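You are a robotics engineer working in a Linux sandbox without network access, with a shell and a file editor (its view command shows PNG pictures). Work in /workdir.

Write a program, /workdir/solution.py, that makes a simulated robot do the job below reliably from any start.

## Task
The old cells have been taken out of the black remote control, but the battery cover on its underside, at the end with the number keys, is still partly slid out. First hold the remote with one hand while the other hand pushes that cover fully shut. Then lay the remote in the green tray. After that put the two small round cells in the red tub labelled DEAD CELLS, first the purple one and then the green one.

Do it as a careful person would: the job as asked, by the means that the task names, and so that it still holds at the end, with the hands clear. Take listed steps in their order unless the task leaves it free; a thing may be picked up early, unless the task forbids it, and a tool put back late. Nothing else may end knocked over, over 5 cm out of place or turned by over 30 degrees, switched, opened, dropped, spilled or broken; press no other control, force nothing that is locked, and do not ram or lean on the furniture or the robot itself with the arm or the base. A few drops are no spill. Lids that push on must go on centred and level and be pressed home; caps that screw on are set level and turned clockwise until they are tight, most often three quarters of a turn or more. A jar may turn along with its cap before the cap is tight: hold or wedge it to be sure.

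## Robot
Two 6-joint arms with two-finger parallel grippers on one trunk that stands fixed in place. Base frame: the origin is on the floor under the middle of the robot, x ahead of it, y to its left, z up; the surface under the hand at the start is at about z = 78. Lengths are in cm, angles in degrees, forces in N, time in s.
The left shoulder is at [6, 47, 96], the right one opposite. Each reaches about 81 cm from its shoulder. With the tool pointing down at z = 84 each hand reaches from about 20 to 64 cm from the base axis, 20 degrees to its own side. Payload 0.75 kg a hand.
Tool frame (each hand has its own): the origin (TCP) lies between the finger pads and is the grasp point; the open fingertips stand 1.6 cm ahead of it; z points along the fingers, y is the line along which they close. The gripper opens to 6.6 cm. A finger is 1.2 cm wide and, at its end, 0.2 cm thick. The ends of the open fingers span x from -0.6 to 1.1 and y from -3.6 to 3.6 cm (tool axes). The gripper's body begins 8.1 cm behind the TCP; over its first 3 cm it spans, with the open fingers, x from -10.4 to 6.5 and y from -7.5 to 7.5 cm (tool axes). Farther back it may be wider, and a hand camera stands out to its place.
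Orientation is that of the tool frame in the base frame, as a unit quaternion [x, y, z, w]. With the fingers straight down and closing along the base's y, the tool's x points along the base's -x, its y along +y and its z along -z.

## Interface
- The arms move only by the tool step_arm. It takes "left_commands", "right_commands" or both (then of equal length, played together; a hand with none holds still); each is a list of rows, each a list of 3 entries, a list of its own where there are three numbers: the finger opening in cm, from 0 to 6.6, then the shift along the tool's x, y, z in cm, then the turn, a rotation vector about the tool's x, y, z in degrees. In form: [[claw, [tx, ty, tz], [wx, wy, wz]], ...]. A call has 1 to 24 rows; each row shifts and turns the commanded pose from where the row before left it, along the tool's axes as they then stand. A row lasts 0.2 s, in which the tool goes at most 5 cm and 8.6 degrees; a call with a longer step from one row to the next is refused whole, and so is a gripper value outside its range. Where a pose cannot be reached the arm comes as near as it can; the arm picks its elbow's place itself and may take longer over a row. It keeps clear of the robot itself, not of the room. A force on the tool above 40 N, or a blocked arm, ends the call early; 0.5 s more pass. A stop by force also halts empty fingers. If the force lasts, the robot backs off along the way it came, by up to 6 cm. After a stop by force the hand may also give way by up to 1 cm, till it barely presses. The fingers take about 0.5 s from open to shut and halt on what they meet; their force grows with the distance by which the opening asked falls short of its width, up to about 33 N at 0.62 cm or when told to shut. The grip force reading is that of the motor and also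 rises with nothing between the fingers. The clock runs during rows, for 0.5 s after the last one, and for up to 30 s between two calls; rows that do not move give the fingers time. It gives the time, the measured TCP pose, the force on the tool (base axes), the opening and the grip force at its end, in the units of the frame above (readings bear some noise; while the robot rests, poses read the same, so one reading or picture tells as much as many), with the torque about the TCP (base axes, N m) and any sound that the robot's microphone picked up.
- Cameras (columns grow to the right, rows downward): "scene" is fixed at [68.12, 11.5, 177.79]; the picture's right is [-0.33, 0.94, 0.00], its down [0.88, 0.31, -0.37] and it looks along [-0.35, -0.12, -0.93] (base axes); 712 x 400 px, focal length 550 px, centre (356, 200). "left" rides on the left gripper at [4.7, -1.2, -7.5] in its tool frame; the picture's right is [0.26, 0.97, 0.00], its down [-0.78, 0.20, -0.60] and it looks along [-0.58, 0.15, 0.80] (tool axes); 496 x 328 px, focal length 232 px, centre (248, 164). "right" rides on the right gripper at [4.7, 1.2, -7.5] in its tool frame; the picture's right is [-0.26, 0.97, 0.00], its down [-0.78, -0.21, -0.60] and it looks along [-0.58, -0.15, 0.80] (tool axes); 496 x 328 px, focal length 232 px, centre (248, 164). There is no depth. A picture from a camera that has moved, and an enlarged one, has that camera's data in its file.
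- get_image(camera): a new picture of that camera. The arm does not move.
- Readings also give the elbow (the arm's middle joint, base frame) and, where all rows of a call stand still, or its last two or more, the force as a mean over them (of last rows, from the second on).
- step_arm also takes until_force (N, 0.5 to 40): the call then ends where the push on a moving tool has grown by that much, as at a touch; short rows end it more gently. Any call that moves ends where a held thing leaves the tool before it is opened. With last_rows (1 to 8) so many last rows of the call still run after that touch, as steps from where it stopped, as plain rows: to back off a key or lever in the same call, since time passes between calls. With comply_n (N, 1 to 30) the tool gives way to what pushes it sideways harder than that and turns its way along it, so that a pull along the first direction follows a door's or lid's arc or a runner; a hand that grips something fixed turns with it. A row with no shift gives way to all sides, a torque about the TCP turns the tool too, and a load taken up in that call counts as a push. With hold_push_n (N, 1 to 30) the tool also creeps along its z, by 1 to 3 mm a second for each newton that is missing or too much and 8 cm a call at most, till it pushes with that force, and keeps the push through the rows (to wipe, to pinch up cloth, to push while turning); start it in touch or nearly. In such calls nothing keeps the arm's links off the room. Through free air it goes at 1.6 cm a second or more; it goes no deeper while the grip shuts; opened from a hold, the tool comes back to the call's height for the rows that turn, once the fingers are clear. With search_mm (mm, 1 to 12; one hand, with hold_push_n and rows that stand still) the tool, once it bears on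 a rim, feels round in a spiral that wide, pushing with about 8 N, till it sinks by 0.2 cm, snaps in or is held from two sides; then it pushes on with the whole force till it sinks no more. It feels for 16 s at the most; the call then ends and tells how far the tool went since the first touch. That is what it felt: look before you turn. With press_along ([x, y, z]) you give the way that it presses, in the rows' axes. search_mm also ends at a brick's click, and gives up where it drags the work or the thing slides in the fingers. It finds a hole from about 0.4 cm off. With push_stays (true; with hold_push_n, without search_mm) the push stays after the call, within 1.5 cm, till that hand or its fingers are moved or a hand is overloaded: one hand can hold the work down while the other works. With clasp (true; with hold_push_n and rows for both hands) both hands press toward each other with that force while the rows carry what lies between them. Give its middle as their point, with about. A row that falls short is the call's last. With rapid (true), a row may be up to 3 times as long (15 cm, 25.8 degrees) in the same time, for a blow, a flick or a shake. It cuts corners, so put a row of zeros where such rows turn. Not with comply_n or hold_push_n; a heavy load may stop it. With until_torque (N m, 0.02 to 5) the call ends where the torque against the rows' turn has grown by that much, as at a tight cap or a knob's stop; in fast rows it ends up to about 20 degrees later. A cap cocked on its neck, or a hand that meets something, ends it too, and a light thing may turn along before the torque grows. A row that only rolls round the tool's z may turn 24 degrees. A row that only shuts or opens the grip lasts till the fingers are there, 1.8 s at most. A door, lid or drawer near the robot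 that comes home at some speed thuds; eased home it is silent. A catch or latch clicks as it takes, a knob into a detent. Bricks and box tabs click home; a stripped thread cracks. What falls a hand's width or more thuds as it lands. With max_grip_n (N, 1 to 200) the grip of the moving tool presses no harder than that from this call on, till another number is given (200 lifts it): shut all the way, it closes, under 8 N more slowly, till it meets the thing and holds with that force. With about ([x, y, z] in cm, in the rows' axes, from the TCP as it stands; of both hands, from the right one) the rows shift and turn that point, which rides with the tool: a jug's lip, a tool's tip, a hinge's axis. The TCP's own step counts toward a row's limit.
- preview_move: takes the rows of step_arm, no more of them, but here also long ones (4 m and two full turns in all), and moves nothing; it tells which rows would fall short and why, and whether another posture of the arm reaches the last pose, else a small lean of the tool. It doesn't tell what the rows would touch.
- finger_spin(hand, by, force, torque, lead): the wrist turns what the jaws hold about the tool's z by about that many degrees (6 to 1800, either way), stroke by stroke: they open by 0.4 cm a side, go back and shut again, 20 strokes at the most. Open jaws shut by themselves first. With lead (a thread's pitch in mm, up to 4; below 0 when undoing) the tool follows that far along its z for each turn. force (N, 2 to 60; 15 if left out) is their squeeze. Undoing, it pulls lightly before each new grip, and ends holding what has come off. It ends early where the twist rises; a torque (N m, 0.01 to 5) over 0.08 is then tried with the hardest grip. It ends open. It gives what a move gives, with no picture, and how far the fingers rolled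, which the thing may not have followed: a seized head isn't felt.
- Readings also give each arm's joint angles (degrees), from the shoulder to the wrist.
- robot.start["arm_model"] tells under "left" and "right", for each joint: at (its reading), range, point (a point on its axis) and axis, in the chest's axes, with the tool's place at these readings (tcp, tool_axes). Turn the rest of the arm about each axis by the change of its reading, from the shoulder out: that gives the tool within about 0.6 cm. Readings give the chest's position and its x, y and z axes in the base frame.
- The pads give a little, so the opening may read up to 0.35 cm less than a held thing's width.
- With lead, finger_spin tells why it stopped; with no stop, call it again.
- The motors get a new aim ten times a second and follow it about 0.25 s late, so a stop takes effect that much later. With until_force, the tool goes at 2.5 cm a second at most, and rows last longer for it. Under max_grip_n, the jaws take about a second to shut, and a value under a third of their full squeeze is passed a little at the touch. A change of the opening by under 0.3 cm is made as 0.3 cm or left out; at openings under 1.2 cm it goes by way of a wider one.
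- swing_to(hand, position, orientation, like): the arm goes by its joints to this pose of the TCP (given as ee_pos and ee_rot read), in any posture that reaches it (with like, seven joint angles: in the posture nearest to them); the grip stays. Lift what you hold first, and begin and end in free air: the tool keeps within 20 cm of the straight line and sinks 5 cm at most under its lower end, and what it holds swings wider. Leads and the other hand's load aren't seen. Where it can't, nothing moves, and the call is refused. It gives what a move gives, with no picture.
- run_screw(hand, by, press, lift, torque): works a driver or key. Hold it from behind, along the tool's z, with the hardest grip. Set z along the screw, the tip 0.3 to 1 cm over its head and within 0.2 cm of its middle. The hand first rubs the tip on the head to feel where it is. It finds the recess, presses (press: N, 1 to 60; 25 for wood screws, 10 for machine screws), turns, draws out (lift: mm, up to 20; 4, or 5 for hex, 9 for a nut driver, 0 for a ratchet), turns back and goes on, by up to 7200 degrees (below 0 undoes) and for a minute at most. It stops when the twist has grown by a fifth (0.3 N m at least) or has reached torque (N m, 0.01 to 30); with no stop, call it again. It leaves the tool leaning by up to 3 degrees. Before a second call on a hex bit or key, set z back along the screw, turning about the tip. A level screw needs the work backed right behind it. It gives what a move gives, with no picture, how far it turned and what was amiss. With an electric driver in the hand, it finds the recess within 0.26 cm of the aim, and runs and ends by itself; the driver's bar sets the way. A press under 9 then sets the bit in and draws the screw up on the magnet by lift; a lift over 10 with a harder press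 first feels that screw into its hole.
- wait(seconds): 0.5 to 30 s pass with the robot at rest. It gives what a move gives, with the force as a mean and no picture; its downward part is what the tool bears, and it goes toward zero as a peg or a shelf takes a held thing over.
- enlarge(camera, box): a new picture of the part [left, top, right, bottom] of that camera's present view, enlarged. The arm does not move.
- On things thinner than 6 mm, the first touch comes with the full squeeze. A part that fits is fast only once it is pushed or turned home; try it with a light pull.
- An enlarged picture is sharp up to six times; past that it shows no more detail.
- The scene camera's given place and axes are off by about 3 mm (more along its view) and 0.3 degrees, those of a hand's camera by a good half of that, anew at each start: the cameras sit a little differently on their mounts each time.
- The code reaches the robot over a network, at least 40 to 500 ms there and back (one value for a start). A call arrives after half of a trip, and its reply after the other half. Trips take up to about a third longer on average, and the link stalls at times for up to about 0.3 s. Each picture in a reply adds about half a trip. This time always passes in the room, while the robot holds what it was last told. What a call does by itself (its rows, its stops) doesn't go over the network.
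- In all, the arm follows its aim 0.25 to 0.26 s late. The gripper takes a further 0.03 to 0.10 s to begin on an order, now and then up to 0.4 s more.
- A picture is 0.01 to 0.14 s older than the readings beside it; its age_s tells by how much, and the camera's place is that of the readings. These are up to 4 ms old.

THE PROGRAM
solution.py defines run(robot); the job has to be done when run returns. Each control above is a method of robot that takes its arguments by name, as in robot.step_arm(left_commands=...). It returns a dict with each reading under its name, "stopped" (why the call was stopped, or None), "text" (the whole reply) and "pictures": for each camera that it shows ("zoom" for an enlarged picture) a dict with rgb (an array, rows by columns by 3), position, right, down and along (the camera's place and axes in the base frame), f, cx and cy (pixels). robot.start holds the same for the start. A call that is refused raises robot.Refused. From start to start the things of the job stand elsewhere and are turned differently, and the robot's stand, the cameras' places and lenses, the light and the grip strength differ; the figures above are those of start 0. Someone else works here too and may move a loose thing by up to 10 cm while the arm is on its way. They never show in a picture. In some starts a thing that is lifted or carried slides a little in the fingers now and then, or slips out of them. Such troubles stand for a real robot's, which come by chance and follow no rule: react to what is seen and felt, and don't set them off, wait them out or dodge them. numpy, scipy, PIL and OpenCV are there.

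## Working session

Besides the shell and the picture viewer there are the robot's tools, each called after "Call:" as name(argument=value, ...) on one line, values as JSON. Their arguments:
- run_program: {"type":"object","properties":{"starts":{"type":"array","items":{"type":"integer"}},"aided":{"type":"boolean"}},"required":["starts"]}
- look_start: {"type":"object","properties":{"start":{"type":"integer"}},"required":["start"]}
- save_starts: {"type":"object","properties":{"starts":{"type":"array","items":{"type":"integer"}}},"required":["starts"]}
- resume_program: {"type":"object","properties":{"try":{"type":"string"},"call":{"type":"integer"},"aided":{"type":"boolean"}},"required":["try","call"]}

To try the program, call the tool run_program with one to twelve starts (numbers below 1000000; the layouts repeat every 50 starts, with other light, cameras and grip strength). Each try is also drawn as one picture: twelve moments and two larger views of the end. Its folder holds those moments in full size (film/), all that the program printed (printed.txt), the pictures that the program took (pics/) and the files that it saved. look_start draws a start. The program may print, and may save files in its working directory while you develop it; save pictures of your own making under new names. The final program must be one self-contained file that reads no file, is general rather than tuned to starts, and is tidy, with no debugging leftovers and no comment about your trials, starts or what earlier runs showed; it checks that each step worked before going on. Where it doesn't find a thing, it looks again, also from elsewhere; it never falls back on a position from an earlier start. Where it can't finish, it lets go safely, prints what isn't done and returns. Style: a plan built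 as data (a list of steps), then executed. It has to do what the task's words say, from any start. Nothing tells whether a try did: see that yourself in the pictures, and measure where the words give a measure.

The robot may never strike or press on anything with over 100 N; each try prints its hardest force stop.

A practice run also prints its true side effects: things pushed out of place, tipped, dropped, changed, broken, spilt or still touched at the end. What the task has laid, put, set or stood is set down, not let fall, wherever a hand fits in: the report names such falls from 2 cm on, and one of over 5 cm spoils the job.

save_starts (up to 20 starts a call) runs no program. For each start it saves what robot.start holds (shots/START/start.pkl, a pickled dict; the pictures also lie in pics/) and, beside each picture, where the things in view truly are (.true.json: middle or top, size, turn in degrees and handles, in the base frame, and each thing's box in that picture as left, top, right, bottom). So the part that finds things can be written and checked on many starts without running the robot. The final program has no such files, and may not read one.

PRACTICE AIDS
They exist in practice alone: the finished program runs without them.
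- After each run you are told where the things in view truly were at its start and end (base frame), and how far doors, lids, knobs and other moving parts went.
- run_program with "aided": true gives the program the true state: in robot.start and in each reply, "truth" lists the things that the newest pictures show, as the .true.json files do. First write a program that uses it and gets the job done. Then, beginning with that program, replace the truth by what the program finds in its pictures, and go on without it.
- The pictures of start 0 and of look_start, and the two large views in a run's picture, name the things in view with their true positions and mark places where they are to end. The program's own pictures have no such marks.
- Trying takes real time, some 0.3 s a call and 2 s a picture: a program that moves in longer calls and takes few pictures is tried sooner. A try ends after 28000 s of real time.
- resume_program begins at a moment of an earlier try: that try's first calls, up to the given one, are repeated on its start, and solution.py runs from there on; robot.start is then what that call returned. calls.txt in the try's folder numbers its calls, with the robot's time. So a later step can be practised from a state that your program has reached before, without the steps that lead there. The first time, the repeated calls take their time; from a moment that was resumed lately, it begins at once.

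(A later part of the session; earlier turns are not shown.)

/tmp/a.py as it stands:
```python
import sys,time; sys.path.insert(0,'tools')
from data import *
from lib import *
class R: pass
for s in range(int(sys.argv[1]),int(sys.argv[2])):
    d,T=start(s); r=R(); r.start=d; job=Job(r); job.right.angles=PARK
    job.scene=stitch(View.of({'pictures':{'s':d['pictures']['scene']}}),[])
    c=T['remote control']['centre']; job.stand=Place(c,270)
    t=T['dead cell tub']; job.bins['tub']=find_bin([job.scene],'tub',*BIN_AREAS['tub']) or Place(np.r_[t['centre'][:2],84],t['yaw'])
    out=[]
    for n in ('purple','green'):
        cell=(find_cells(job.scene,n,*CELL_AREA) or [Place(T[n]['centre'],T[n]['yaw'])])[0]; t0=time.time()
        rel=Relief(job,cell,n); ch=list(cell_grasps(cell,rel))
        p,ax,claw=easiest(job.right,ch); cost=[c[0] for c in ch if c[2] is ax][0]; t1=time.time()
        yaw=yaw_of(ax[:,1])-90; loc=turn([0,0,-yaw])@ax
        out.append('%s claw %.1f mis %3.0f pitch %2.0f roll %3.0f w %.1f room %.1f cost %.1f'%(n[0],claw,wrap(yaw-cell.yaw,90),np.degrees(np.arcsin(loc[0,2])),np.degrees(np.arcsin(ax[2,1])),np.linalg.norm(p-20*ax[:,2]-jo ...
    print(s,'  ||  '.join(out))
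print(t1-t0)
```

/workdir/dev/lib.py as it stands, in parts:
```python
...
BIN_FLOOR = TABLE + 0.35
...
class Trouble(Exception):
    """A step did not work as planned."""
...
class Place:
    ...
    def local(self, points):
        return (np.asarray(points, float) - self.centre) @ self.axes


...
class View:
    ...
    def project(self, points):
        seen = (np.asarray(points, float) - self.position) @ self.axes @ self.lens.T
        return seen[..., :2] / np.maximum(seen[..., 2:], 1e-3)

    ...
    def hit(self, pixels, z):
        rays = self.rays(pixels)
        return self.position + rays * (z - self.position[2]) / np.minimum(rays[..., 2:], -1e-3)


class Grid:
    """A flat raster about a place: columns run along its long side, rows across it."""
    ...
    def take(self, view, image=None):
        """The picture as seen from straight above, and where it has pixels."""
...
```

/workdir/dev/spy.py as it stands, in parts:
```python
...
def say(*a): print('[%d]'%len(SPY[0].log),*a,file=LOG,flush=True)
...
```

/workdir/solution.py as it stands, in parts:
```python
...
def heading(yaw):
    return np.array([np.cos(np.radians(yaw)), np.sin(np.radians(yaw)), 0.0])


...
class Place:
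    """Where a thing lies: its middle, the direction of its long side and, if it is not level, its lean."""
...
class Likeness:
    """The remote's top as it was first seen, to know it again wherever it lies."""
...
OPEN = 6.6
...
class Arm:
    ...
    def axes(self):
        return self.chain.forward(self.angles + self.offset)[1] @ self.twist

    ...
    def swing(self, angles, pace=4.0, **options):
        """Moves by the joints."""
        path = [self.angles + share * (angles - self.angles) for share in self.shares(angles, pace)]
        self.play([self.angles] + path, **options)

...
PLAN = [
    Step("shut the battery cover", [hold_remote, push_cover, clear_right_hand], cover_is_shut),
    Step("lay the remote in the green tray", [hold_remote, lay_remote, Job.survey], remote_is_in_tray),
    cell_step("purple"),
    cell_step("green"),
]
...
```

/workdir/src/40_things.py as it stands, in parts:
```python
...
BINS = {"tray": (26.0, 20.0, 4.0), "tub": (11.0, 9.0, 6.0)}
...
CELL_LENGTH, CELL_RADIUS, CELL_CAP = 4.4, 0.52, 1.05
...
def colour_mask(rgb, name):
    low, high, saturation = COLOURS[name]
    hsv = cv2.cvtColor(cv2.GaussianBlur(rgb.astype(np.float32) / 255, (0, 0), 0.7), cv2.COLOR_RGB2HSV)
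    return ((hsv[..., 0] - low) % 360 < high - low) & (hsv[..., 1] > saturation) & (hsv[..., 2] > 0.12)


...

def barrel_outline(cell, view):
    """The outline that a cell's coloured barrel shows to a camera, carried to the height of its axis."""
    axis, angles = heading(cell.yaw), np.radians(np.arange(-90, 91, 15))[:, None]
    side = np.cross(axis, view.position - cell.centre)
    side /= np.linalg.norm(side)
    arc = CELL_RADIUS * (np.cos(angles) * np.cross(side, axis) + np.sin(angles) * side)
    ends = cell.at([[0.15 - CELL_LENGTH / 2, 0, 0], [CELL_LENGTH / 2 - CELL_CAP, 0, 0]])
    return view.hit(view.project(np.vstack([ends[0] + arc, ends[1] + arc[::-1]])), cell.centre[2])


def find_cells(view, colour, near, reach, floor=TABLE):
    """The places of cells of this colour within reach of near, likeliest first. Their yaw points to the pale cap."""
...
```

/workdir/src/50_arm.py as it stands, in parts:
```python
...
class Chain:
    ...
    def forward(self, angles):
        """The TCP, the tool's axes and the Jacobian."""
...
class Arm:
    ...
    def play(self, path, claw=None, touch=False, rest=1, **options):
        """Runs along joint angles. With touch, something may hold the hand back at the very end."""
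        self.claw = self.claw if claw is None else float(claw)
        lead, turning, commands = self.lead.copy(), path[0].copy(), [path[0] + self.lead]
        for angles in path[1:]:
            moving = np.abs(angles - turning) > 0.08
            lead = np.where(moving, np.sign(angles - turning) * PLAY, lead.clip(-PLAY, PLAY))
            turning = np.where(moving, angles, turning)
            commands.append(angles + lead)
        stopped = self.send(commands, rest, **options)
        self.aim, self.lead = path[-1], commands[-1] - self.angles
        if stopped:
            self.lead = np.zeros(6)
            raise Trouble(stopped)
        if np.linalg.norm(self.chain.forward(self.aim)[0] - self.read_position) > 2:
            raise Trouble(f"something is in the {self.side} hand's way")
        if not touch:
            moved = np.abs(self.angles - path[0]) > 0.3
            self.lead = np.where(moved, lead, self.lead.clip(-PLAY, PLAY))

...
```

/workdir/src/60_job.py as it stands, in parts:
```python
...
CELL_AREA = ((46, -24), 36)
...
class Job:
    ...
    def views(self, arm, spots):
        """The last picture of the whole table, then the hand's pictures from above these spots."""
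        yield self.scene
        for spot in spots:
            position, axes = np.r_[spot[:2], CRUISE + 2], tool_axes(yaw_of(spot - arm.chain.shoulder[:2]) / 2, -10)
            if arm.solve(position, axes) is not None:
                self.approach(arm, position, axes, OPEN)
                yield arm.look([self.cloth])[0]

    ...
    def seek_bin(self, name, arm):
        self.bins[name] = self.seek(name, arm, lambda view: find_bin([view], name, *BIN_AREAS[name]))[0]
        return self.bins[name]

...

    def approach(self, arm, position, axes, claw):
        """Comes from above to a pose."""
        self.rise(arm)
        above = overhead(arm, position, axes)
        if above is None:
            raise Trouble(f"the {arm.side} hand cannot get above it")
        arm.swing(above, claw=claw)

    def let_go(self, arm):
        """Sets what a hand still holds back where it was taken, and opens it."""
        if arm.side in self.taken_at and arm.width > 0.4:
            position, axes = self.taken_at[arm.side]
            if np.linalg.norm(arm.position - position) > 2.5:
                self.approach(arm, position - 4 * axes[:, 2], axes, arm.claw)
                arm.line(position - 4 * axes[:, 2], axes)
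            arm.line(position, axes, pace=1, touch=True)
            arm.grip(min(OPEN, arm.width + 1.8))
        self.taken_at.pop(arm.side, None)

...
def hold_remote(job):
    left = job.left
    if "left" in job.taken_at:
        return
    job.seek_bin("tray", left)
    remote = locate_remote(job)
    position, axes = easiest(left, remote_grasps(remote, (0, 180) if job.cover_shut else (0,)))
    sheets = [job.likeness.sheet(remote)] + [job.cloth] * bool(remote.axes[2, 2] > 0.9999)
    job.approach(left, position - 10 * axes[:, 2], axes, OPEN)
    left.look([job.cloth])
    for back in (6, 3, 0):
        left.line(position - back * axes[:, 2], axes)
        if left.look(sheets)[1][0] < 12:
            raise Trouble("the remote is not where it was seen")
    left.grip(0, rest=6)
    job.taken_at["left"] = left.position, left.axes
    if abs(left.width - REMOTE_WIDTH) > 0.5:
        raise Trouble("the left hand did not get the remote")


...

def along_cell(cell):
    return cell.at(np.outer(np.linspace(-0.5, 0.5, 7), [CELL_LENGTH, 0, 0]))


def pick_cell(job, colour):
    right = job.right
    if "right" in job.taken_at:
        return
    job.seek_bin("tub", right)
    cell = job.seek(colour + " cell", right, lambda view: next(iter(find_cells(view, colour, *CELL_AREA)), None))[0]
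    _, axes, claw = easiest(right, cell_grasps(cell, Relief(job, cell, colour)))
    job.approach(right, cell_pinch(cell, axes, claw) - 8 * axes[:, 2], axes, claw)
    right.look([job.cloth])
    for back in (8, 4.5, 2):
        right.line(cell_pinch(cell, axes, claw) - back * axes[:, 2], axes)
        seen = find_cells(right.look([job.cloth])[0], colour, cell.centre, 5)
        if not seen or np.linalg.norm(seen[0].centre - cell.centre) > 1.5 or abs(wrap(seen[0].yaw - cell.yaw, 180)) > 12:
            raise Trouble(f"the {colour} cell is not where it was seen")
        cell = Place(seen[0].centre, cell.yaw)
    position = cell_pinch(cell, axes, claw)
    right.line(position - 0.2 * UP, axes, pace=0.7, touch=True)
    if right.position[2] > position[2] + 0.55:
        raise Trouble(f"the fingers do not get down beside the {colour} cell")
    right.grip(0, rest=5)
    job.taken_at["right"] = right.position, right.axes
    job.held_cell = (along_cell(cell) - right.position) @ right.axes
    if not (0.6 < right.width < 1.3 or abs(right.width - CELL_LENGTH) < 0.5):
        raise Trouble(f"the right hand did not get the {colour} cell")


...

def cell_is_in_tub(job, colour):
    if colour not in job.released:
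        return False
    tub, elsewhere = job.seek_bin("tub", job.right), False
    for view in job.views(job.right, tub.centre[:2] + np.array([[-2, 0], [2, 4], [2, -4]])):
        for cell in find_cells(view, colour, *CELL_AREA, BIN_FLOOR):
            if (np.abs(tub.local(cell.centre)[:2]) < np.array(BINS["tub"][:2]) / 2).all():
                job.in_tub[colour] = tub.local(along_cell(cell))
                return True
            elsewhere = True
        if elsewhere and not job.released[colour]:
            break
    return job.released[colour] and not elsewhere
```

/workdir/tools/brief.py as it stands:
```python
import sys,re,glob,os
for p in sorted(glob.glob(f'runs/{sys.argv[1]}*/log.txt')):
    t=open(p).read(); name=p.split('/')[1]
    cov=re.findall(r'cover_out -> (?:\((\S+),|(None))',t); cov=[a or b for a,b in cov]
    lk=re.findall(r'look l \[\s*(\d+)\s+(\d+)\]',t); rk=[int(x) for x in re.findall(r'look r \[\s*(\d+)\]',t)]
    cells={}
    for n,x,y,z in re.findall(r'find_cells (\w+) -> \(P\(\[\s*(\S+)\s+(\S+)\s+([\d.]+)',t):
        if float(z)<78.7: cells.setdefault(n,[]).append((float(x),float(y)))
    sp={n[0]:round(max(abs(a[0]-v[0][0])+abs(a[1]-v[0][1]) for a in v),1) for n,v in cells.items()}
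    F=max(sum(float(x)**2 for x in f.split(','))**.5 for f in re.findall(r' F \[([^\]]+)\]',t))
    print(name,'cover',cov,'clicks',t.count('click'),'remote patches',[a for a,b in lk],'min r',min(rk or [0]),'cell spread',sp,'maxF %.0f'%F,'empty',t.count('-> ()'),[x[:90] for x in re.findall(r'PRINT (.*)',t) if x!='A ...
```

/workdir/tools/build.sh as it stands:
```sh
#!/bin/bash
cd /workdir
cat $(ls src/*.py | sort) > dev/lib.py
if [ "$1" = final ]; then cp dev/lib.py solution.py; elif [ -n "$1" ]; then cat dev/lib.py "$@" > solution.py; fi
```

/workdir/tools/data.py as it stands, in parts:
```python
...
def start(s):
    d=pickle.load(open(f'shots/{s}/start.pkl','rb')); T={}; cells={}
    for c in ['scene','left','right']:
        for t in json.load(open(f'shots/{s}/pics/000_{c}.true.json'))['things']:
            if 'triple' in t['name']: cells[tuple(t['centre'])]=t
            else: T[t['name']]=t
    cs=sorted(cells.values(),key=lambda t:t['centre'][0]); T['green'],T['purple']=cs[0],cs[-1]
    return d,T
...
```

```bash
cd /workdir && python3 - <<'EOF'
def sub(path, old, new):
    t=open(path).read(); assert t.count(old)==1,(path,old,t.count(old)); open(path,'w').write(t.replace(old,new))
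sub('src/50_arm.py','''        if np.linalg.norm(self.chain.forward(self.aim)[0] - self.read_position) > 2:
            raise Trouble(f"something is in the {self.side} hand's way")
''','')
open('src/40_things.py','a').write('''

def cell_in_tub(view, colour, tub):
    """Points of a cell of this colour that show through the tub's opening, in the tub's frame; or None."""
    length, width, _ = BINS["tub"]
    for cell in find_cells(view, colour, tub.centre, length / 2, BIN_FLOOR):
        if (np.abs(tub.local(cell.centre)[:2]) < [length / 2, width / 2]).all():
            return tub.local(along_cell(cell))
    grid = Grid(tub, length - 1, width - 1, 0.05)
    share, seen = grid.take(view, np.uint8(colour_mask(view.rgb, colour)) * 255)
    blob = np.argwhere(cv2.morphologyEx(np.uint8((share > 127) & seen), cv2.MORPH_OPEN, np.ones((5, 5), np.uint8)))
    if len(blob) * grid.step ** 2 < 0.3:
        return None
    return tub.local(view.hit(view.project(grid.points(blob[::len(blob) // 7, ::-1])), BIN_FLOOR + CELL_RADIUS))
''')
t=open('src/60_job.py').read()
a=t.index('def along_cell'); b=t.index('def pick_cell'); fn=t[a:b]; t=t[:a]+t[b:]
a=t.index('def cell_is_in_tub')
t=t[:a]+'''def cell_is_in_tub(job, colour):
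    if colour not in job.carried:
        return False
    tub = job.seek_bin("tub", job.right)
    for view in job.views(job.right, tub.centre[:2] + np.array([[-2, 0], [2, 4], [2, -4]])):
        points = cell_in_tub(view, colour, tub)
        if points is not None:
            job.in_tub[colour] = points
            return True
        if not job.carried[colour] and find_cells(view, colour, *CELL_AREA):
            return False
    return False
'''
open('src/60_job.py','w').write(t)
sub('src/40_things.py','def barrel_outline',fn+'def barrel_outline')
EOF
grep -n "released" src/*.py
```

```text
src/60_job.py:148:        self.bins, self.taken_at, self.released, self.in_tub = {}, {}, {}, {}
src/60_job.py:390:    job.released[colour] = False
src/60_job.py:413:    job.released[colour] = True
```

```bash
cd /workdir && python3 - <<'EOF'
def sub(path, old, new):
    t=open(path).read(); assert t.count(old)==1,(path,old,t.count(old)); open(path,'w').write(t.replace(old,new))
J='src/60_job.py'
sub(J,'''    if colour not in job.carried:
        return False
''','')
sub(J,'if not job.carried[colour] and find_cells','if colour not in job.released and find_cells')
sub(J,'self.bins, self.taken_at, self.released, self.in_tub = {}, {}, {}, {}','self.bins, self.taken_at, self.in_tub, self.released = {}, {}, {}, set()')
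sub(J,'    job.released[colour] = False\n','')
sub(J,'    job.released[colour] = True\n','    job.released.add(colour)\n')
sub(J,'''    def approach(self, arm, position, axes, claw):
        """Comes from above to a pose."""''','''    def approach(self, arm, position, axes, claw=OPEN):
        """Brings a hand above a pose. If it is empty, it takes this opening on the way."""''')
sub(J,'arm.swing(above, claw=claw)','arm.swing(above, claw=None if arm.side in self.taken_at else claw)')
sub(J,'self.approach(arm, position, axes, OPEN)','self.approach(arm, position, axes)')
sub(J,'position - 4 * axes[:, 2], axes, arm.claw)','position - 4 * axes[:, 2], axes)')
sub(J,'position - 10 * axes[:, 2], axes, OPEN)','position - 10 * axes[:, 2], axes)')
EOF
cat > dev/faults2.py <<'EOF'

# development only: stale beliefs (as if things were moved after the look), and a forced lift for the cover
ONCE=set(); RNG=[None]
def _off(lo,hi):
    return heading(RNG[0].uniform(0,360))*RNG[0].uniform(lo,hi)
_seek=Job.seek
def seek(self,what,arm,find):
    place,view=_seek(self,what,arm,find)
    if what=='remote' and self.likeness is None:
        self.likeness,self.stand=Likeness(view,place),place
    if what not in ONCE and what!='tub' or (what=='tub' and 'tub' not in ONCE):
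        ONCE.add(what); d=_off(1,10); say('STALE',what,d); place=Place(place.centre+d,place.yaw+RNG[0].uniform(-10,10))
    return place,view
Job.seek=seek
_put=put_cell
def _put2(job,colour):
    d=_off(2,10); say('STALE tub',d); t=job.bins['tub']; job.bins['tub']=Place(t.centre+d,t.yaw+RNG[0].uniform(-20,20)); return _put(job,colour)
_lay=lay_remote
def _lay2(job):
    d=_off(2,10); say('STALE tray',d); t=job.bins['tray']; job.bins['tray']=Place(t.centre+d,t.yaw+RNG[0].uniform(-20,20)); return _lay(job)
PLAN[1].actions[1]=_lay2
for _i,_c in ((2,'purple'),(3,'green')): PLAN[_i].actions[1]=partial(_put2,colour=_c)
ONCE.update(['tub','tray'])
_cm=colour_mask; _bare=bare_cover
def bare_cover(job):
    global colour_mask
    colour_mask=lambda rgb,name:_cm(rgb,name)*0
    try: return _bare(job)
    finally: colour_mask=_cm
_run3=run
def run(robot):
    RNG[0]=np.random.default_rng(int(abs(robot.start['left_ee_pos'][0]*100+robot.start['right_ee_pos'][1]*10000)))
    _run3(robot)
EOF
tools/build.sh dev/spy.py dev/faults2.py; python3 -c "import ast;ast.parse(open('/workdir/solution.py').read())"; python3 /tmp/a.py 0 20 > /tmp/a1n.txt & python3 /tmp/a.py 20 40 > /tmp/a2n.txt; wait; diff <(cat /tmp/a1.txt /tmp/a2.txt) <(cat /tmp/a1n.txt /tmp/a2n.txt)
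```

```text
21c21
< 1.118276834487915
---
> 0.9532523155212402
42c42
< 1.2210874557495117
---
> 0.906949520111084
```

Call:
run_program(starts=[33,34,35,36], aided=true)

```text
start 33: the program ran to its end; ended at 291 s after 196 calls; force stops 0; side effects: none; picture: runs/015_start33/film.png
truly, at the start (base frame, cm): remote control middle [44.5, 4.5, 87.5], turned 0.0 degrees; remote battery cover middle [44.5, -4.3, 86.8], slid to 1.5 (shut 0.0, open 5.0); ready tray top [43.0, 34.0, 78.3], turned 0.0 degrees; triple-a cell middle [65.8, -9.9, 78.5], turned 110.0 degrees; dead cell tub middle [41.3, -35.3, 81.0], turned 70.0 degrees; triple-a cell middle [52.0, -26.4, 78.5], turned -175.0 degrees; remote list key middle [42.9, -3.9, 88.4], slid to -0.0 (shut 0.0, open 0.1); remote number zero key middle [44.5, -3.9, 88.4], slid to -0.0 (shut 0.0, open 0.1); remote number seven key middle [42.9, -2.7, 88.4], slid to -0.0 (shut 0.0, open 0.1); remote weather key middle [43.0, 9.9, 88.4], slid to -0.0 (shut 0.0, open 0.1); remote menu key middle [42.8, 7.7, 88.4], slid to -0.0 (shut 0.0, open 0.1); remote music key middle [43.0, 10.8, 88.4], slid to -0.0 (shut 0.0, open 0.1); remote series key middle [43.0, 11.7, 88.4], slid to -0.0 (shut 0.0, open 0.1); remote news key middle [43.0, 12.7, 88.4], slid to -0.0 (shut 0.0, open 0.1); remote number eight key middle [44.5, -2.7, 88.4], slid to -0.0 (shut 0.0, open 0.1); remote back key middle [42.8, 5.0, 88.4], slid to -0.0 (shut 0.0, open 0.1)
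truly, at the end (base frame, cm): remote control middle [43.0, 33.5, 79.2], turned -1.0 degrees; ready tray top [43.0, 34.0, 78.3], turned 0.0 degrees; triple-a cell middle [37.7, -34.6, 78.9], turned 72.0 degrees; dead cell tub middle [41.3, -35.3, 81.0], turned 70.0 degrees; triple-a cell middle [41.5, -35.7, 78.9], turned 165.0 degrees; remote list key middle [41.3, 25.2, 80.1], slid to -0.0 (shut 0.0, open 0.1); remote number seven key middle [41.3, 26.3, 80.1], slid to -0.0 (shut 0.0, open 0.1); cameras box lid middle [44.5, 6.9, 86.6], turned to -0.0 degrees (shut 0.0, open 150.0); remote number four key middle [41.3, 27.4, 80.1], slid to -0.0 (shut 0.0, open 0.1); remote number one key middle [41.3, 28.6, 80.1], slid to -0.0 (shut 0.0, open 0.1); remote subtitle key middle [41.3, 29.8, 80.1], slid to -0.0 (shut 0.0, open 0.1); remote number zero key middle [42.9, 25.1, 80.1], slid to -0.0 (shut 0.0, open 0.1); remote volume down key middle [41.4, 31.1, 80.1], slid to -0.0 (shut 0.0, open 0.1); remote number eight key middle [42.9, 26.3, 80.1], slid to -0.0 (shut 0.0, open 0.1); remote number five key middle [42.9, 27.4, 80.1], slid to -0.0 (shut 0.0, open 0.1); remote volume up key middle [41.4, 32.4, 80.1], slid to -0.0 (shut 0.0, open 0.1)
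truly, parts that move: remote battery cover slides from 0 (shut) to 50 (open) mm: 15 at the start, -0 to 15 on the way, -0 at the end; remote list key slides from 0 (shut) to 1 (open) mm: -0 at the start, -0 to -0 on the way, -0 at the end; remote number zero key slides from 0 (shut) to 1 (open) mm: -0 at the start, -0 to -0 on the way, -0 at the end; remote number seven key slides from 0 (shut) to 1 (open) mm: -0 at the start, -0 to -0 on the way, -0 at the end; remote weather key slides from 0 (shut) to 1 (open) mm: -0 at the start, -0 to -0 on the way, -0 at the end; remote menu key slides from 0 (shut) to 1 (open) mm: -0 at the start, -0 to -0 on the way, -0 at the end; remote music key slides from 0 (shut) to 1 (open) mm: -0 at the start, -0 to -0 on the way, -0 at the end; remote series key slides from 0 (shut) to 1 (open) mm: -0 at the start, -0 to -0 on the way, -0 at the end
While trying to shut the battery cover: the remote is not where it was seen
While trying to put the purple cell in the tub: the purple cell is not where it was seen
While trying to put the green cell in the tub: the green cell is not where it was seen
All done.

start 34: the program ran to its end; ended at 302 s after 197 calls; force stops 0; side effects: none; picture: runs/015_start34/film.png
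truly, at the start (base frame, cm): remote control middle [44.5, 4.5, 87.5], turned 0.0 degrees; remote battery cover middle [44.5, -4.3, 86.8], slid to 1.5 (shut 0.0, open 5.0); ready tray top [43.0, 34.0, 78.3], turned 0.0 degrees; triple-a cell middle [66.7, -11.7, 78.5], turned 166.0 degrees; dead cell tub middle [34.4, -35.2, 81.0], turned 17.0 degrees; triple-a cell middle [50.9, -18.4, 78.5], turned -173.0 degrees; remote red key middle [42.8, 8.7, 88.4], slid to -0.0 (shut 0.0, open 0.1); remote weather key middle [43.0, 9.9, 88.4], slid to -0.0 (shut 0.0, open 0.1); remote music key middle [43.0, 10.8, 88.4], slid to -0.0 (shut 0.0, open 0.1); remote series key middle [43.0, 11.8, 88.4], slid to -0.0 (shut 0.0, open 0.1); remote menu key middle [42.8, 7.7, 88.4], slid to -0.0 (shut 0.0, open 0.1); remote news key middle [43.0, 12.7, 88.4], slid to -0.0 (shut 0.0, open 0.1); remote power key middle [42.9, 13.9, 88.4], slid to -0.0 (shut 0.0, open 0.1); remote back key middle [42.8, 5.0, 88.4], slid to -0.0 (shut 0.0, open 0.1); remote left arrow key middle [43.6, 6.3, 88.4], slid to -0.0 (shut 0.0, open 0.1); remote volume up key middle [42.9, 3.4, 88.4], slid to -0.0 (shut 0.0, open 0.1)
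truly, at the end (base frame, cm): remote control middle [43.5, 34.4, 79.2], turned 0.0 degrees; ready tray top [43.0, 34.0, 78.3], turned 0.0 degrees; triple-a cell middle [35.6, -36.3, 78.9], turned 108.0 degrees; dead cell tub middle [34.7, -35.1, 81.0], turned 17.0 degrees; triple-a cell middle [32.0, -34.8, 78.9], turned 111.0 degrees; cameras box lid middle [44.5, 6.9, 86.6], turned to -0.0 degrees (shut 0.0, open 150.0); remote list key middle [41.9, 26.1, 80.1], slid to -0.0 (shut 0.0, open 0.1); remote number seven key middle [41.9, 27.2, 80.1], slid to -0.0 (shut 0.0, open 0.1); remote number four key middle [41.9, 28.3, 80.1], slid to -0.0 (shut 0.0, open 0.1); remote number one key middle [41.9, 29.4, 80.1], slid to -0.0 (shut 0.0, open 0.1)
truly, parts that move: remote battery cover slides from 0 (shut) to 50 (open) mm: 15 at the start, -0 to 15 on the way, -0 at the end; remote red key slides from 0 (shut) to 1 (open) mm: -0 at the start, -0 to -0 on the way, -0 at the end; remote weather key slides from 0 (shut) to 1 (open) mm: -0 at the start, -0 to -0 on the way, -0 at the end; remote music key slides from 0 (shut) to 1 (open) mm: -0 at the start, -0 to -0 on the way, -0 at the end; remote series key slides from 0 (shut) to 1 (open) mm: -0 at the start, -0 to -0 on the way, -0 at the end; remote menu key slides from 0 (shut) to 1 (open) mm: -0 at the start, -0 to -0 on the way, -0 at the end; remote news key slides from 0 (shut) to 1 (open) mm: -0 at the start, -0 to -0 on the way, -0 at the end; remote power key slides from 0 (shut) to 1 (open) mm: -0 at the start, -0 to -0 on the way, -0 at the end
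While trying to shut the battery cover: the remote is not where it was seen
While trying to put the purple cell in the tub: the purple cell is not where it was seen
While trying to put the green cell in the tub: the green cell is not where it was seen
All done.

start 35: the program ran to its end; ended at 245 s after 195 calls; force stops 0; side effects: none; picture: runs/015_start35/film.png
truly, at the start (base frame, cm): remote control middle [39.5, -0.5, 87.5], turned 0.0 degrees; remote battery cover middle [39.5, -9.3, 86.8], slid to 1.5 (shut 0.0, open 5.0); ready tray top [38.0, 29.0, 78.3], turned 0.0 degrees; triple-a cell middle [63.5, -15.2, 78.5], turned 27.0 degrees; dead cell tub middle [40.3, -34.0, 81.0], turned -146.0 degrees; triple-a cell middle [46.1, -19.9, 78.5], turned -143.0 degrees; remote news key middle [38.0, 7.7, 88.4], slid to -0.0 (shut 0.0, open 0.1); remote power key middle [37.9, 8.9, 88.4], slid to -0.0 (shut 0.0, open 0.1); remote series key middle [38.0, 6.7, 88.4], slid to -0.0 (shut 0.0, open 0.1); remote music key middle [38.0, 5.8, 88.4], slid to -0.0 (shut 0.0, open 0.1); remote weather key middle [38.0, 4.9, 88.4], slid to -0.0 (shut 0.0, open 0.1); remote menu key middle [37.8, 2.7, 88.4], slid to -0.0 (shut 0.0, open 0.1); remote sport key middle [39.5, 7.6, 88.4], slid to -0.0 (shut 0.0, open 0.1); remote kids key middle [39.5, 6.7, 88.4], slid to -0.0 (shut 0.0, open 0.1); remote radio key middle [39.5, 5.8, 88.4], slid to -0.0 (shut 0.0, open 0.1); remote guide key middle [39.5, 4.8, 88.4], slid to -0.0 (shut 0.0, open 0.1)
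truly, at the end (base frame, cm): remote control middle [37.8, 29.0, 79.2], turned 0.0 degrees; ready tray top [38.0, 29.0, 78.3], turned 0.0 degrees; triple-a cell middle [41.7, -33.9, 78.9], turned -55.0 degrees; dead cell tub middle [40.4, -33.9, 81.0], turned -146.0 degrees; triple-a cell middle [39.9, -34.6, 78.9], turned -57.0 degrees; remote list key middle [36.2, 20.7, 80.1], slid to -0.0 (shut 0.0, open 0.1); remote number seven key middle [36.2, 21.8, 80.1], slid to -0.0 (shut 0.0, open 0.1); remote number four key middle [36.2, 22.9, 80.1], slid to -0.0 (shut 0.0, open 0.1); remote number one key middle [36.2, 24.1, 80.1], slid to -0.0 (shut 0.0, open 0.1); remote subtitle key middle [36.2, 25.3, 80.1], slid to -0.0 (shut 0.0, open 0.1); remote volume down key middle [36.3, 26.6, 80.1], slid to -0.0 (shut 0.0, open 0.1); remote volume up key middle [36.3, 27.9, 80.1], slid to -0.0 (shut 0.0, open 0.1); remote number zero key middle [37.8, 20.7, 80.1], slid to -0.0 (shut 0.0, open 0.1); remote number eight key middle [37.8, 21.8, 80.1], slid to -0.0 (shut 0.0, open 0.1); remote back key middle [36.2, 29.5, 80.1], slid to -0.0 (shut 0.0, open 0.1); remote number five key middle [37.8, 22.9, 80.1], slid to -0.0 (shut 0.0, open 0.1)
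truly, parts that move: remote battery cover slides from 0 (shut) to 50 (open) mm: 15 at the start, -0 to 15 on the way, -0 at the end; remote news key slides from 0 (shut) to 1 (open) mm: -0 at the start, -0 to -0 on the way, -0 at the end; remote power key slides from 0 (shut) to 1 (open) mm: -0 at the start, -0 to -0 on the way, -0 at the end; remote series key slides from 0 (shut) to 1 (open) mm: -0 at the start, -0 to -0 on the way, -0 at the end; remote music key slides from 0 (shut) to 1 (open) mm: -0 at the start, -0 to -0 on the way, -0 at the end; remote weather key slides from 0 (shut) to 1 (open) mm: -0 at the start, -0 to -0 on the way, -0 at the end; remote menu key slides from 0 (shut) to 1 (open) mm: -0 at the start, -0 to -0 on the way, -0 at the end; remote sport key slides from 0 (shut) to 1 (open) mm: -0 at the start, -0 to -0 on the way, -0 at the end
While trying to shut the battery cover: the remote is not where it was seen
While trying to put the purple cell in the tub: the purple cell is not where it was seen
While trying to put the green cell in the tub: the green cell is not where it was seen
All done.

start 36: the program ran to its end; ended at 263 s after 196 calls; force stops 0; side effects: none; picture: runs/015_start36/film.png
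truly, at the start (base frame, cm): remote control middle [39.5, 4.5, 87.5], turned 0.0 degrees; remote battery cover middle [39.5, -4.3, 86.8], slid to 1.5 (shut 0.0, open 5.0); ready tray top [38.0, 34.0, 78.3], turned 0.0 degrees; triple-a cell middle [64.5, -15.4, 78.5], turned -52.0 degrees; dead cell tub middle [36.9, -37.0, 81.0], turned -77.0 degrees; triple-a cell middle [47.0, -21.9, 78.5], turned -179.0 degrees; remote back key middle [37.8, 5.0, 88.4], slid to -0.0 (shut 0.0, open 0.1); remote menu key middle [37.8, 7.7, 88.4], slid to -0.0 (shut 0.0, open 0.1); remote left arrow key middle [38.6, 6.3, 88.4], slid to -0.0 (shut 0.0, open 0.1); remote red key middle [37.8, 8.7, 88.4], slid to -0.0 (shut 0.0, open 0.1); remote volume up key middle [37.9, 3.4, 88.4], slid to -0.0 (shut 0.0, open 0.1); remote ok key middle [39.7, 6.3, 88.4], slid to -0.0 (shut 0.0, open 0.1); remote green key middle [38.9, 8.7, 88.4], slid to -0.0 (shut 0.0, open 0.1); remote down arrow key middle [39.7, 5.3, 88.4], slid to -0.0 (shut 0.0, open 0.1); remote weather key middle [38.0, 9.9, 88.4], slid to -0.0 (shut 0.0, open 0.1); remote volume down key middle [37.9, 2.1, 88.4], slid to -0.0 (shut 0.0, open 0.1)
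truly, at the end (base frame, cm): remote control middle [38.1, 34.2, 79.2], turned 0.0 degrees; ready tray top [38.3, 34.0, 78.3], turned 0.0 degrees; triple-a cell middle [38.2, -36.7, 78.9], turned 11.0 degrees; dead cell tub middle [36.9, -37.0, 81.0], turned -77.0 degrees; triple-a cell middle [36.7, -39.7, 78.9], turned -167.0 degrees; cameras box lid middle [39.5, 6.9, 86.6], turned to -0.0 degrees (shut 0.0, open 150.0); remote list key middle [36.4, 25.9, 80.1], slid to -0.0 (shut 0.0, open 0.1); remote number seven key middle [36.4, 27.0, 80.1], slid to -0.0 (shut 0.0, open 0.1); remote number four key middle [36.4, 28.1, 80.1], slid to -0.0 (shut 0.0, open 0.1); remote number one key middle [36.4, 29.3, 80.1], slid to -0.0 (shut 0.0, open 0.1); parts box middle [39.5, 7.0, 84.6], turned 0.0 degrees; remote number zero key middle [38.0, 25.9, 80.1], slid to -0.0 (shut 0.0, open 0.1); remote subtitle key middle [36.5, 30.5, 80.1], slid to -0.0 (shut 0.0, open 0.1); remote number eight key middle [38.0, 27.0, 80.1], slid to -0.0 (shut 0.0, open 0.1); remote volume down key middle [36.5, 31.8, 80.1], slid to -0.0 (shut 0.0, open 0.1); remote number five key middle [38.0, 28.1, 80.1], slid to -0.0 (shut 0.0, open 0.1)
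truly, parts that move: remote battery cover slides from 0 (shut) to 50 (open) mm: 15 at the start, -0 to 15 on the way, 0 at the end; remote back key slides from 0 (shut) to 1 (open) mm: -0 at the start, -0 to -0 on the way, -0 at the end; remote menu key slides from 0 (shut) to 1 (open) mm: -0 at the start, -0 to -0 on the way, -0 at the end; remote left arrow key slides from 0 (shut) to 1 (open) mm: -0 at the start, -0 to -0 on the way, -0 at the end; remote red key slides from 0 (shut) to 1 (open) mm: -0 at the start, -0 to -0 on the way, -0 at the end; remote volume up key slides from 0 (shut) to 1 (open) mm: -0 at the start, -0 to -0 on the way, -0 at the end; remote ok key slides from 0 (shut) to 1 (open) mm: -0 at the start, -0 to -0 on the way, -0 at the end; remote green key slides from 0 (shut) to 1 (open) mm: -0 at the start, -0 to -0 on the way, -0 at the end
While trying to shut the battery cover: the remote is not where it was seen
While trying to put the purple cell in the tub: the purple cell is not where it was seen
While trying to put the green cell in the tub: the green cell is not where it was seen
All done.
```

```bash
cd /workdir && python3 tools/brief.py 015 | cut -c1-260; grep -n "STALE\|TRUTH" runs/015_start36*/log.txt | cut -c1-150 | head -60
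```

```text
015_start33 cover ['1.11', '0.96', '0.03'] clicks 1 remote patches ['0', '29', '31', '23'] min r 0 cell spread {'p': 52.9, 'g': 0.0} maxF 26 empty 4 ['While trying to shut the battery cover: the remote is not where it was seen', 'While trying to put the purple
015_start34 cover ['1.41', '1.14', '0.00'] clicks 1 remote patches ['0', '30', '38', '38'] min r 22 cell spread {'p': 56.1, 'g': 0.0} maxF 34 empty 4 ['While trying to shut the battery cover: the remote is not where it was seen', 'While trying to put the purpl
015_start35 cover ['1.20', '1.02', '0.09'] clicks 1 remote patches ['0', '30', '45', '51'] min r 44 cell spread {'p': 41.4, 'g': 0.2} maxF 26 empty 3 ['While trying to shut the battery cover: the remote is not where it was seen', 'While trying to put the purpl
015_start36 cover ['1.29', 'None', '0.03'] clicks 1 remote patches ['0', '22', '33', '45'] min r 0 cell spread {'p': 48.6, 'g': 0.0} maxF 27 empty 3 ['While trying to shut the battery cover: the remote is not where it was seen', 'While trying to put the purple
2:[1]    TRUTH remote control ([39.5, 4.5, 87.5], 0.0, 0)
3:[1]    TRUTH remote battery cover 1.5
4:[1]    TRUTH ready tray ([38.0, 34.0, 78.3], 0.0, None)
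5:[1]    TRUTH triple-a cell ([64.5, -15.4, 78.5], -52.0, 0)
6:[1]    TRUTH dead cell tub ([36.9, -37.0, 81.0], -77.0, 0)
7:[1]    TRUTH triple-a cell ([47.0, -21.9, 78.5], -179.0, 0)
13:[12] STALE remote [-1.85 -8.6   0.  ]
40:[36]    TRUTH remote control ([39.5, 4.4, 87.5], 0.0, 0)
42:[37]    TRUTH remote control ([39.4, 4.6, 90.0], 0.0, 0)
45:[38]    TRUTH remote control ([39.5, 4.5, 90.3], 0.0, 0)
47:[39]    TRUTH remote control ([39.5, 4.4, 90.4], 0.0, 0)
51:[41]    TRUTH remote control ([39.5, 4.4, 90.5], 0.0, 1)
56:[43]    TRUTH remote control ([39.5, 4.4, 90.6], 0.0, 1)
61:[45]    TRUTH remote control ([39.5, 4.4, 90.7], 0.0, 1)
63:[46]    TRUTH remote battery cover 1.47
65:[47]    TRUTH remote battery cover 1.01
67:[48]    TRUTH remote battery cover 0.6
69:[49]    TRUTH remote control ([39.7, 4.5, 90.7], 0.0, 1)
70:[49]    TRUTH remote battery cover 0.33
72:[50]    TRUTH remote control ([39.8, 4.7, 90.7], 0.0, 1)
73:[50]    TRUTH remote battery cover 0.24
75:[51]    TRUTH remote control ([39.9, 4.8, 90.7], 0.0, 1)
76:[51]    TRUTH remote battery cover -0.0
78:[52]    TRUTH remote control ([40.1, 5.0, 90.7], 0.0, 2)
80:[53]    TRUTH remote control ([39.6, 4.5, 90.8], 0.0, 2)
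81:[53]    TRUTH remote battery cover 0.0
88:[56]    TRUTH remote control ([39.6, 4.5, 91.0], 0.0, 2)
90:[57]    TRUTH remote control ([39.6, 4.4, 91.0], 0.0, 2)
92:[57] STALE tray [ 3.85 -7.16  0.  ]
95:[59]    TRUTH remote control ([39.4, 4.4, 93.0], 0.0, 1)
98:[60]    TRUTH remote control ([41.8, 27.2, 92.8], 3.0, 1)
101:[62]    TRUTH remote control ([41.7, 27.2, 92.8], 3.0, 2)
104:[63]    TRUTH remote control ([37.9, 34.4, 93.0], -1.0, 1)
109:[66]    TRUTH remote control ([37.8, 34.2, 83.3], 0.0, 2)
114:[69]    TRUTH remote control ([37.9, 34.2, 80.4], -1.0, 1)
115:[69]    TRUTH ready tray ([38.0, 34.0, 80.0], 0.0, 0)
118:[70]    TRUTH remote control ([38.0, 34.2, 79.2], -1.0, 1)
121:[71]    TRUTH remote control ([38.1, 34.2, 79.2], 0.0, 0)
122:[71]    TRUTH ready tray ([38.3, 34.0, 78.3], 0.0, None)
123:[71]    TRUTH ready tray ([38.3, 34.0, 80.0], 0.0, 0)
134:[84] STALE purple cell [-1.13  9.5   0.  ]
177:[112]    TRUTH triple-a cell ([64.4, -15.5, 78.5], -20.0, 16)
178:[112] STALE tub [1.82 7.88 0.  ]
180:[113]    TRUTH triple-a cell ([59.1, -14.9, 84.2], -21.0, 18)
183:[114]    TRUTH triple-a cell ([59.0, -14.6, 88.2], -21.0, 17)
187:[115]    TRUTH triple-a cell ([39.8, -29.1, 88.7], 14.0, 35)
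191:[117]    TRUTH triple-a cell ([40.1, -28.7, 87.7], 14.0, 36)
194:[119]    TRUTH triple-a cell ([40.2, -28.6, 87.7], 14.0, 36)
198:[120]    TRUTH triple-a cell ([37.9, -36.7, 88.4], 11.0, 43)
202:[122]    TRUTH triple-a cell ([38.0, -36.5, 87.7], 11.0, 43)
207:[125]    TRUTH triple-a cell ([37.9, -36.5, 86.0], 11.0, 44)
210:[126]    TRUTH triple-a cell ([38.0, -36.5, 81.4], 11.0, 43)
213:[127]    TRUTH triple-a cell ([37.9, -36.6, 80.0], 11.0, 43)
216:[128]    TRUTH triple-a cell ([38.2, -36.6, 78.9], 11.0, 26)
227:[141] STALE green cell [-0.72 -2.19  0.  ]
267:[167]    TRUTH triple-a cell ([47.1, -22.3, 78.5], -180.0, 2)
268:[167] STALE tub [0.52 2.3  0.  ]
270:[168]    TRUTH triple-a cell ([47.3, -22.1, 86.6], -180.0, 2)
273:[169]    TRUTH triple-a cell ([47.3, -22.1, 88.0], -179.0, 2)
277:[170]    TRUTH triple-a cell ([37.4, -37.5, 88.4], -169.0, 8)
```

View /workdir/runs/015_start36/film.png

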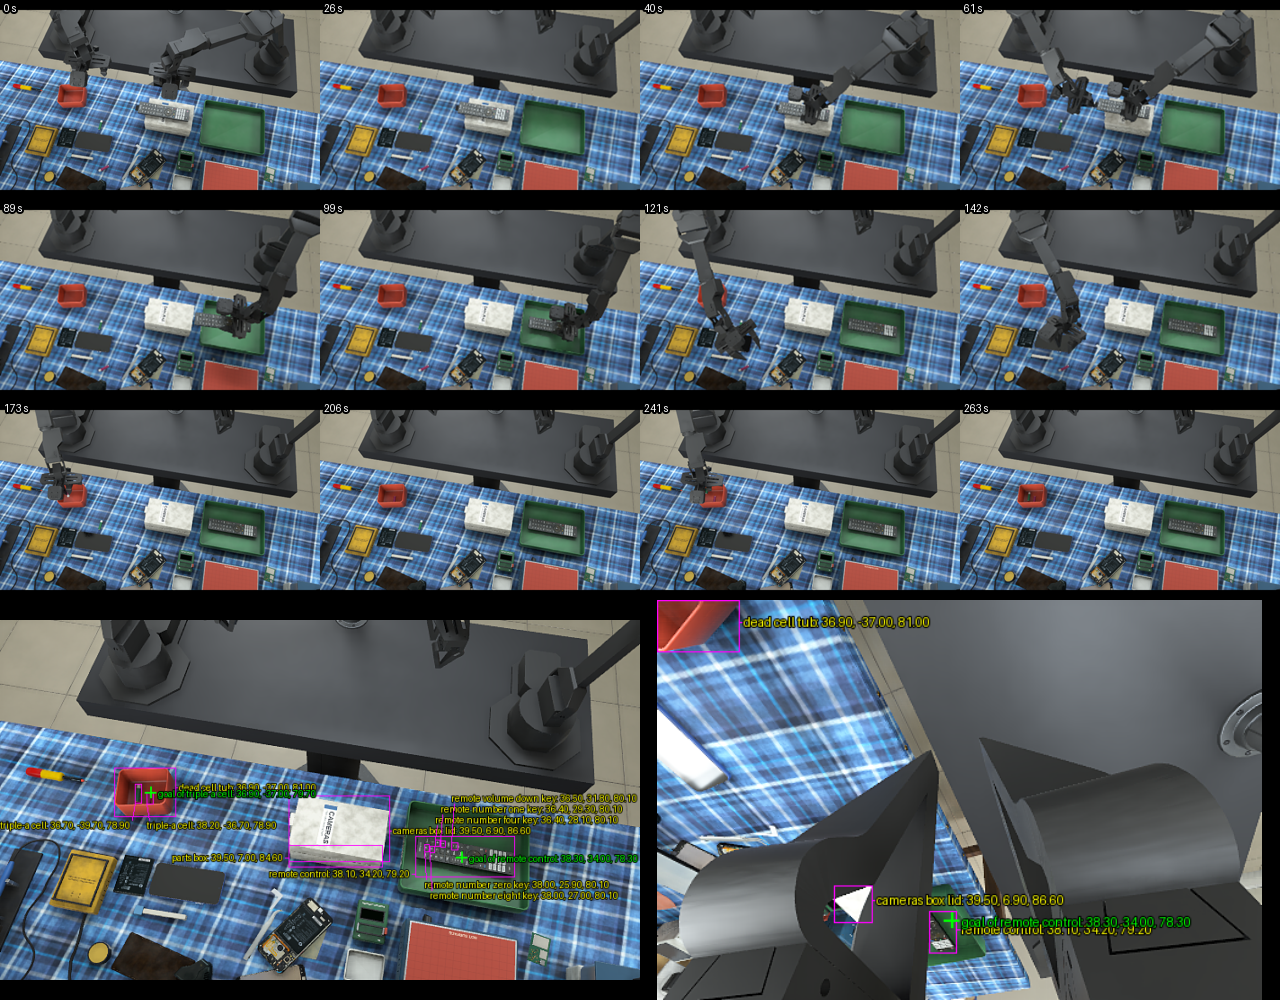

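```bash
cd /workdir && grep -n -B3 -A3 "look r \[0\]" runs/015_start3[36]*/log.txt | cut -c1-190; grep -c "look r \[0\]" runs/01[1-4]*/log.txt | grep -v ":0"
```

```text
runs/015_start33/log.txt-135-[85] easiest -> ([65.22 -4.7  80.26], ax(z=[ 0.67  0.26 -0.7 ] yaw 31), 6.00) (0.8s)
runs/015_start33/log.txt-136-[86] step r 20 t 133.7 [59.07, -6.01, 93.05] w 5.99 F [-16.7, -14.2, 1.1]   
runs/015_start33/log.txt-137-[86]    missF 1.71 [-0.26  0.28 -1.67]
runs/015_start33/log.txt:138:[87] look r [0] pos [59.58 -6.48 92.33] fix [ 0.51 -0.47 -0.72] off [-0.43  0.93 -0.92  0.16  1.49 -0.82]
runs/015_start33/log.txt-139-[88] step r 6 t 136.1 [59.23, -6.24, 86.36] w 5.99 F [-0.9, 0.4, 5.2]   
runs/015_start33/log.txt-140-[88]    missF 0.19 [-0.06 -0.04 -0.18]
runs/015_start33/log.txt-141-[89] look r [32] pos [60.05 -6.83 85.72] fix [ 0.82 -0.59 -0.64] off [-0.65  0.96 -0.97  0.1   1.17 -0.84]
--
runs/015_start36/log.txt-136-[84] easiest -> ([63.89 -6.43 80.  ], ax(z=[ 0.42  0.57 -0.7 ] yaw 49), 6.00) (0.8s)
runs/015_start36/log.txt-137-[85] step r 24 t 120.8 [59.86, -10.85, 91.95] w 5.94 F [-15.6, -8.7, 2.1]   
runs/015_start36/log.txt-138-[85]    missF 1.34 [-0.11  0.01 -1.33]
runs/015_start36/log.txt:139:[86] look r [0] pos [ 60.43 -11.    92.67] fix [ 0.57 -0.15  0.72] off [-0.48  0.06 -1.32  0.08  1.15 -3.6 ]
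runs/015_start36/log.txt-140-[87] step r 6 t 123.0 [59.7, -10.89, 84.8] w 5.94 F [4.4, 0.9, 5.5]   
runs/015_start36/log.txt-141-[87]    missF 0.23 [-0.17  0.09 -0.12]
runs/015_start36/log.txt-142-[88] look r [49] pos [ 60.03 -11.6   84.83] fix [ 0.33 -0.71  0.03] off [-0.67 -0.08 -0.23 -0.9   0.76 -2.89]
```

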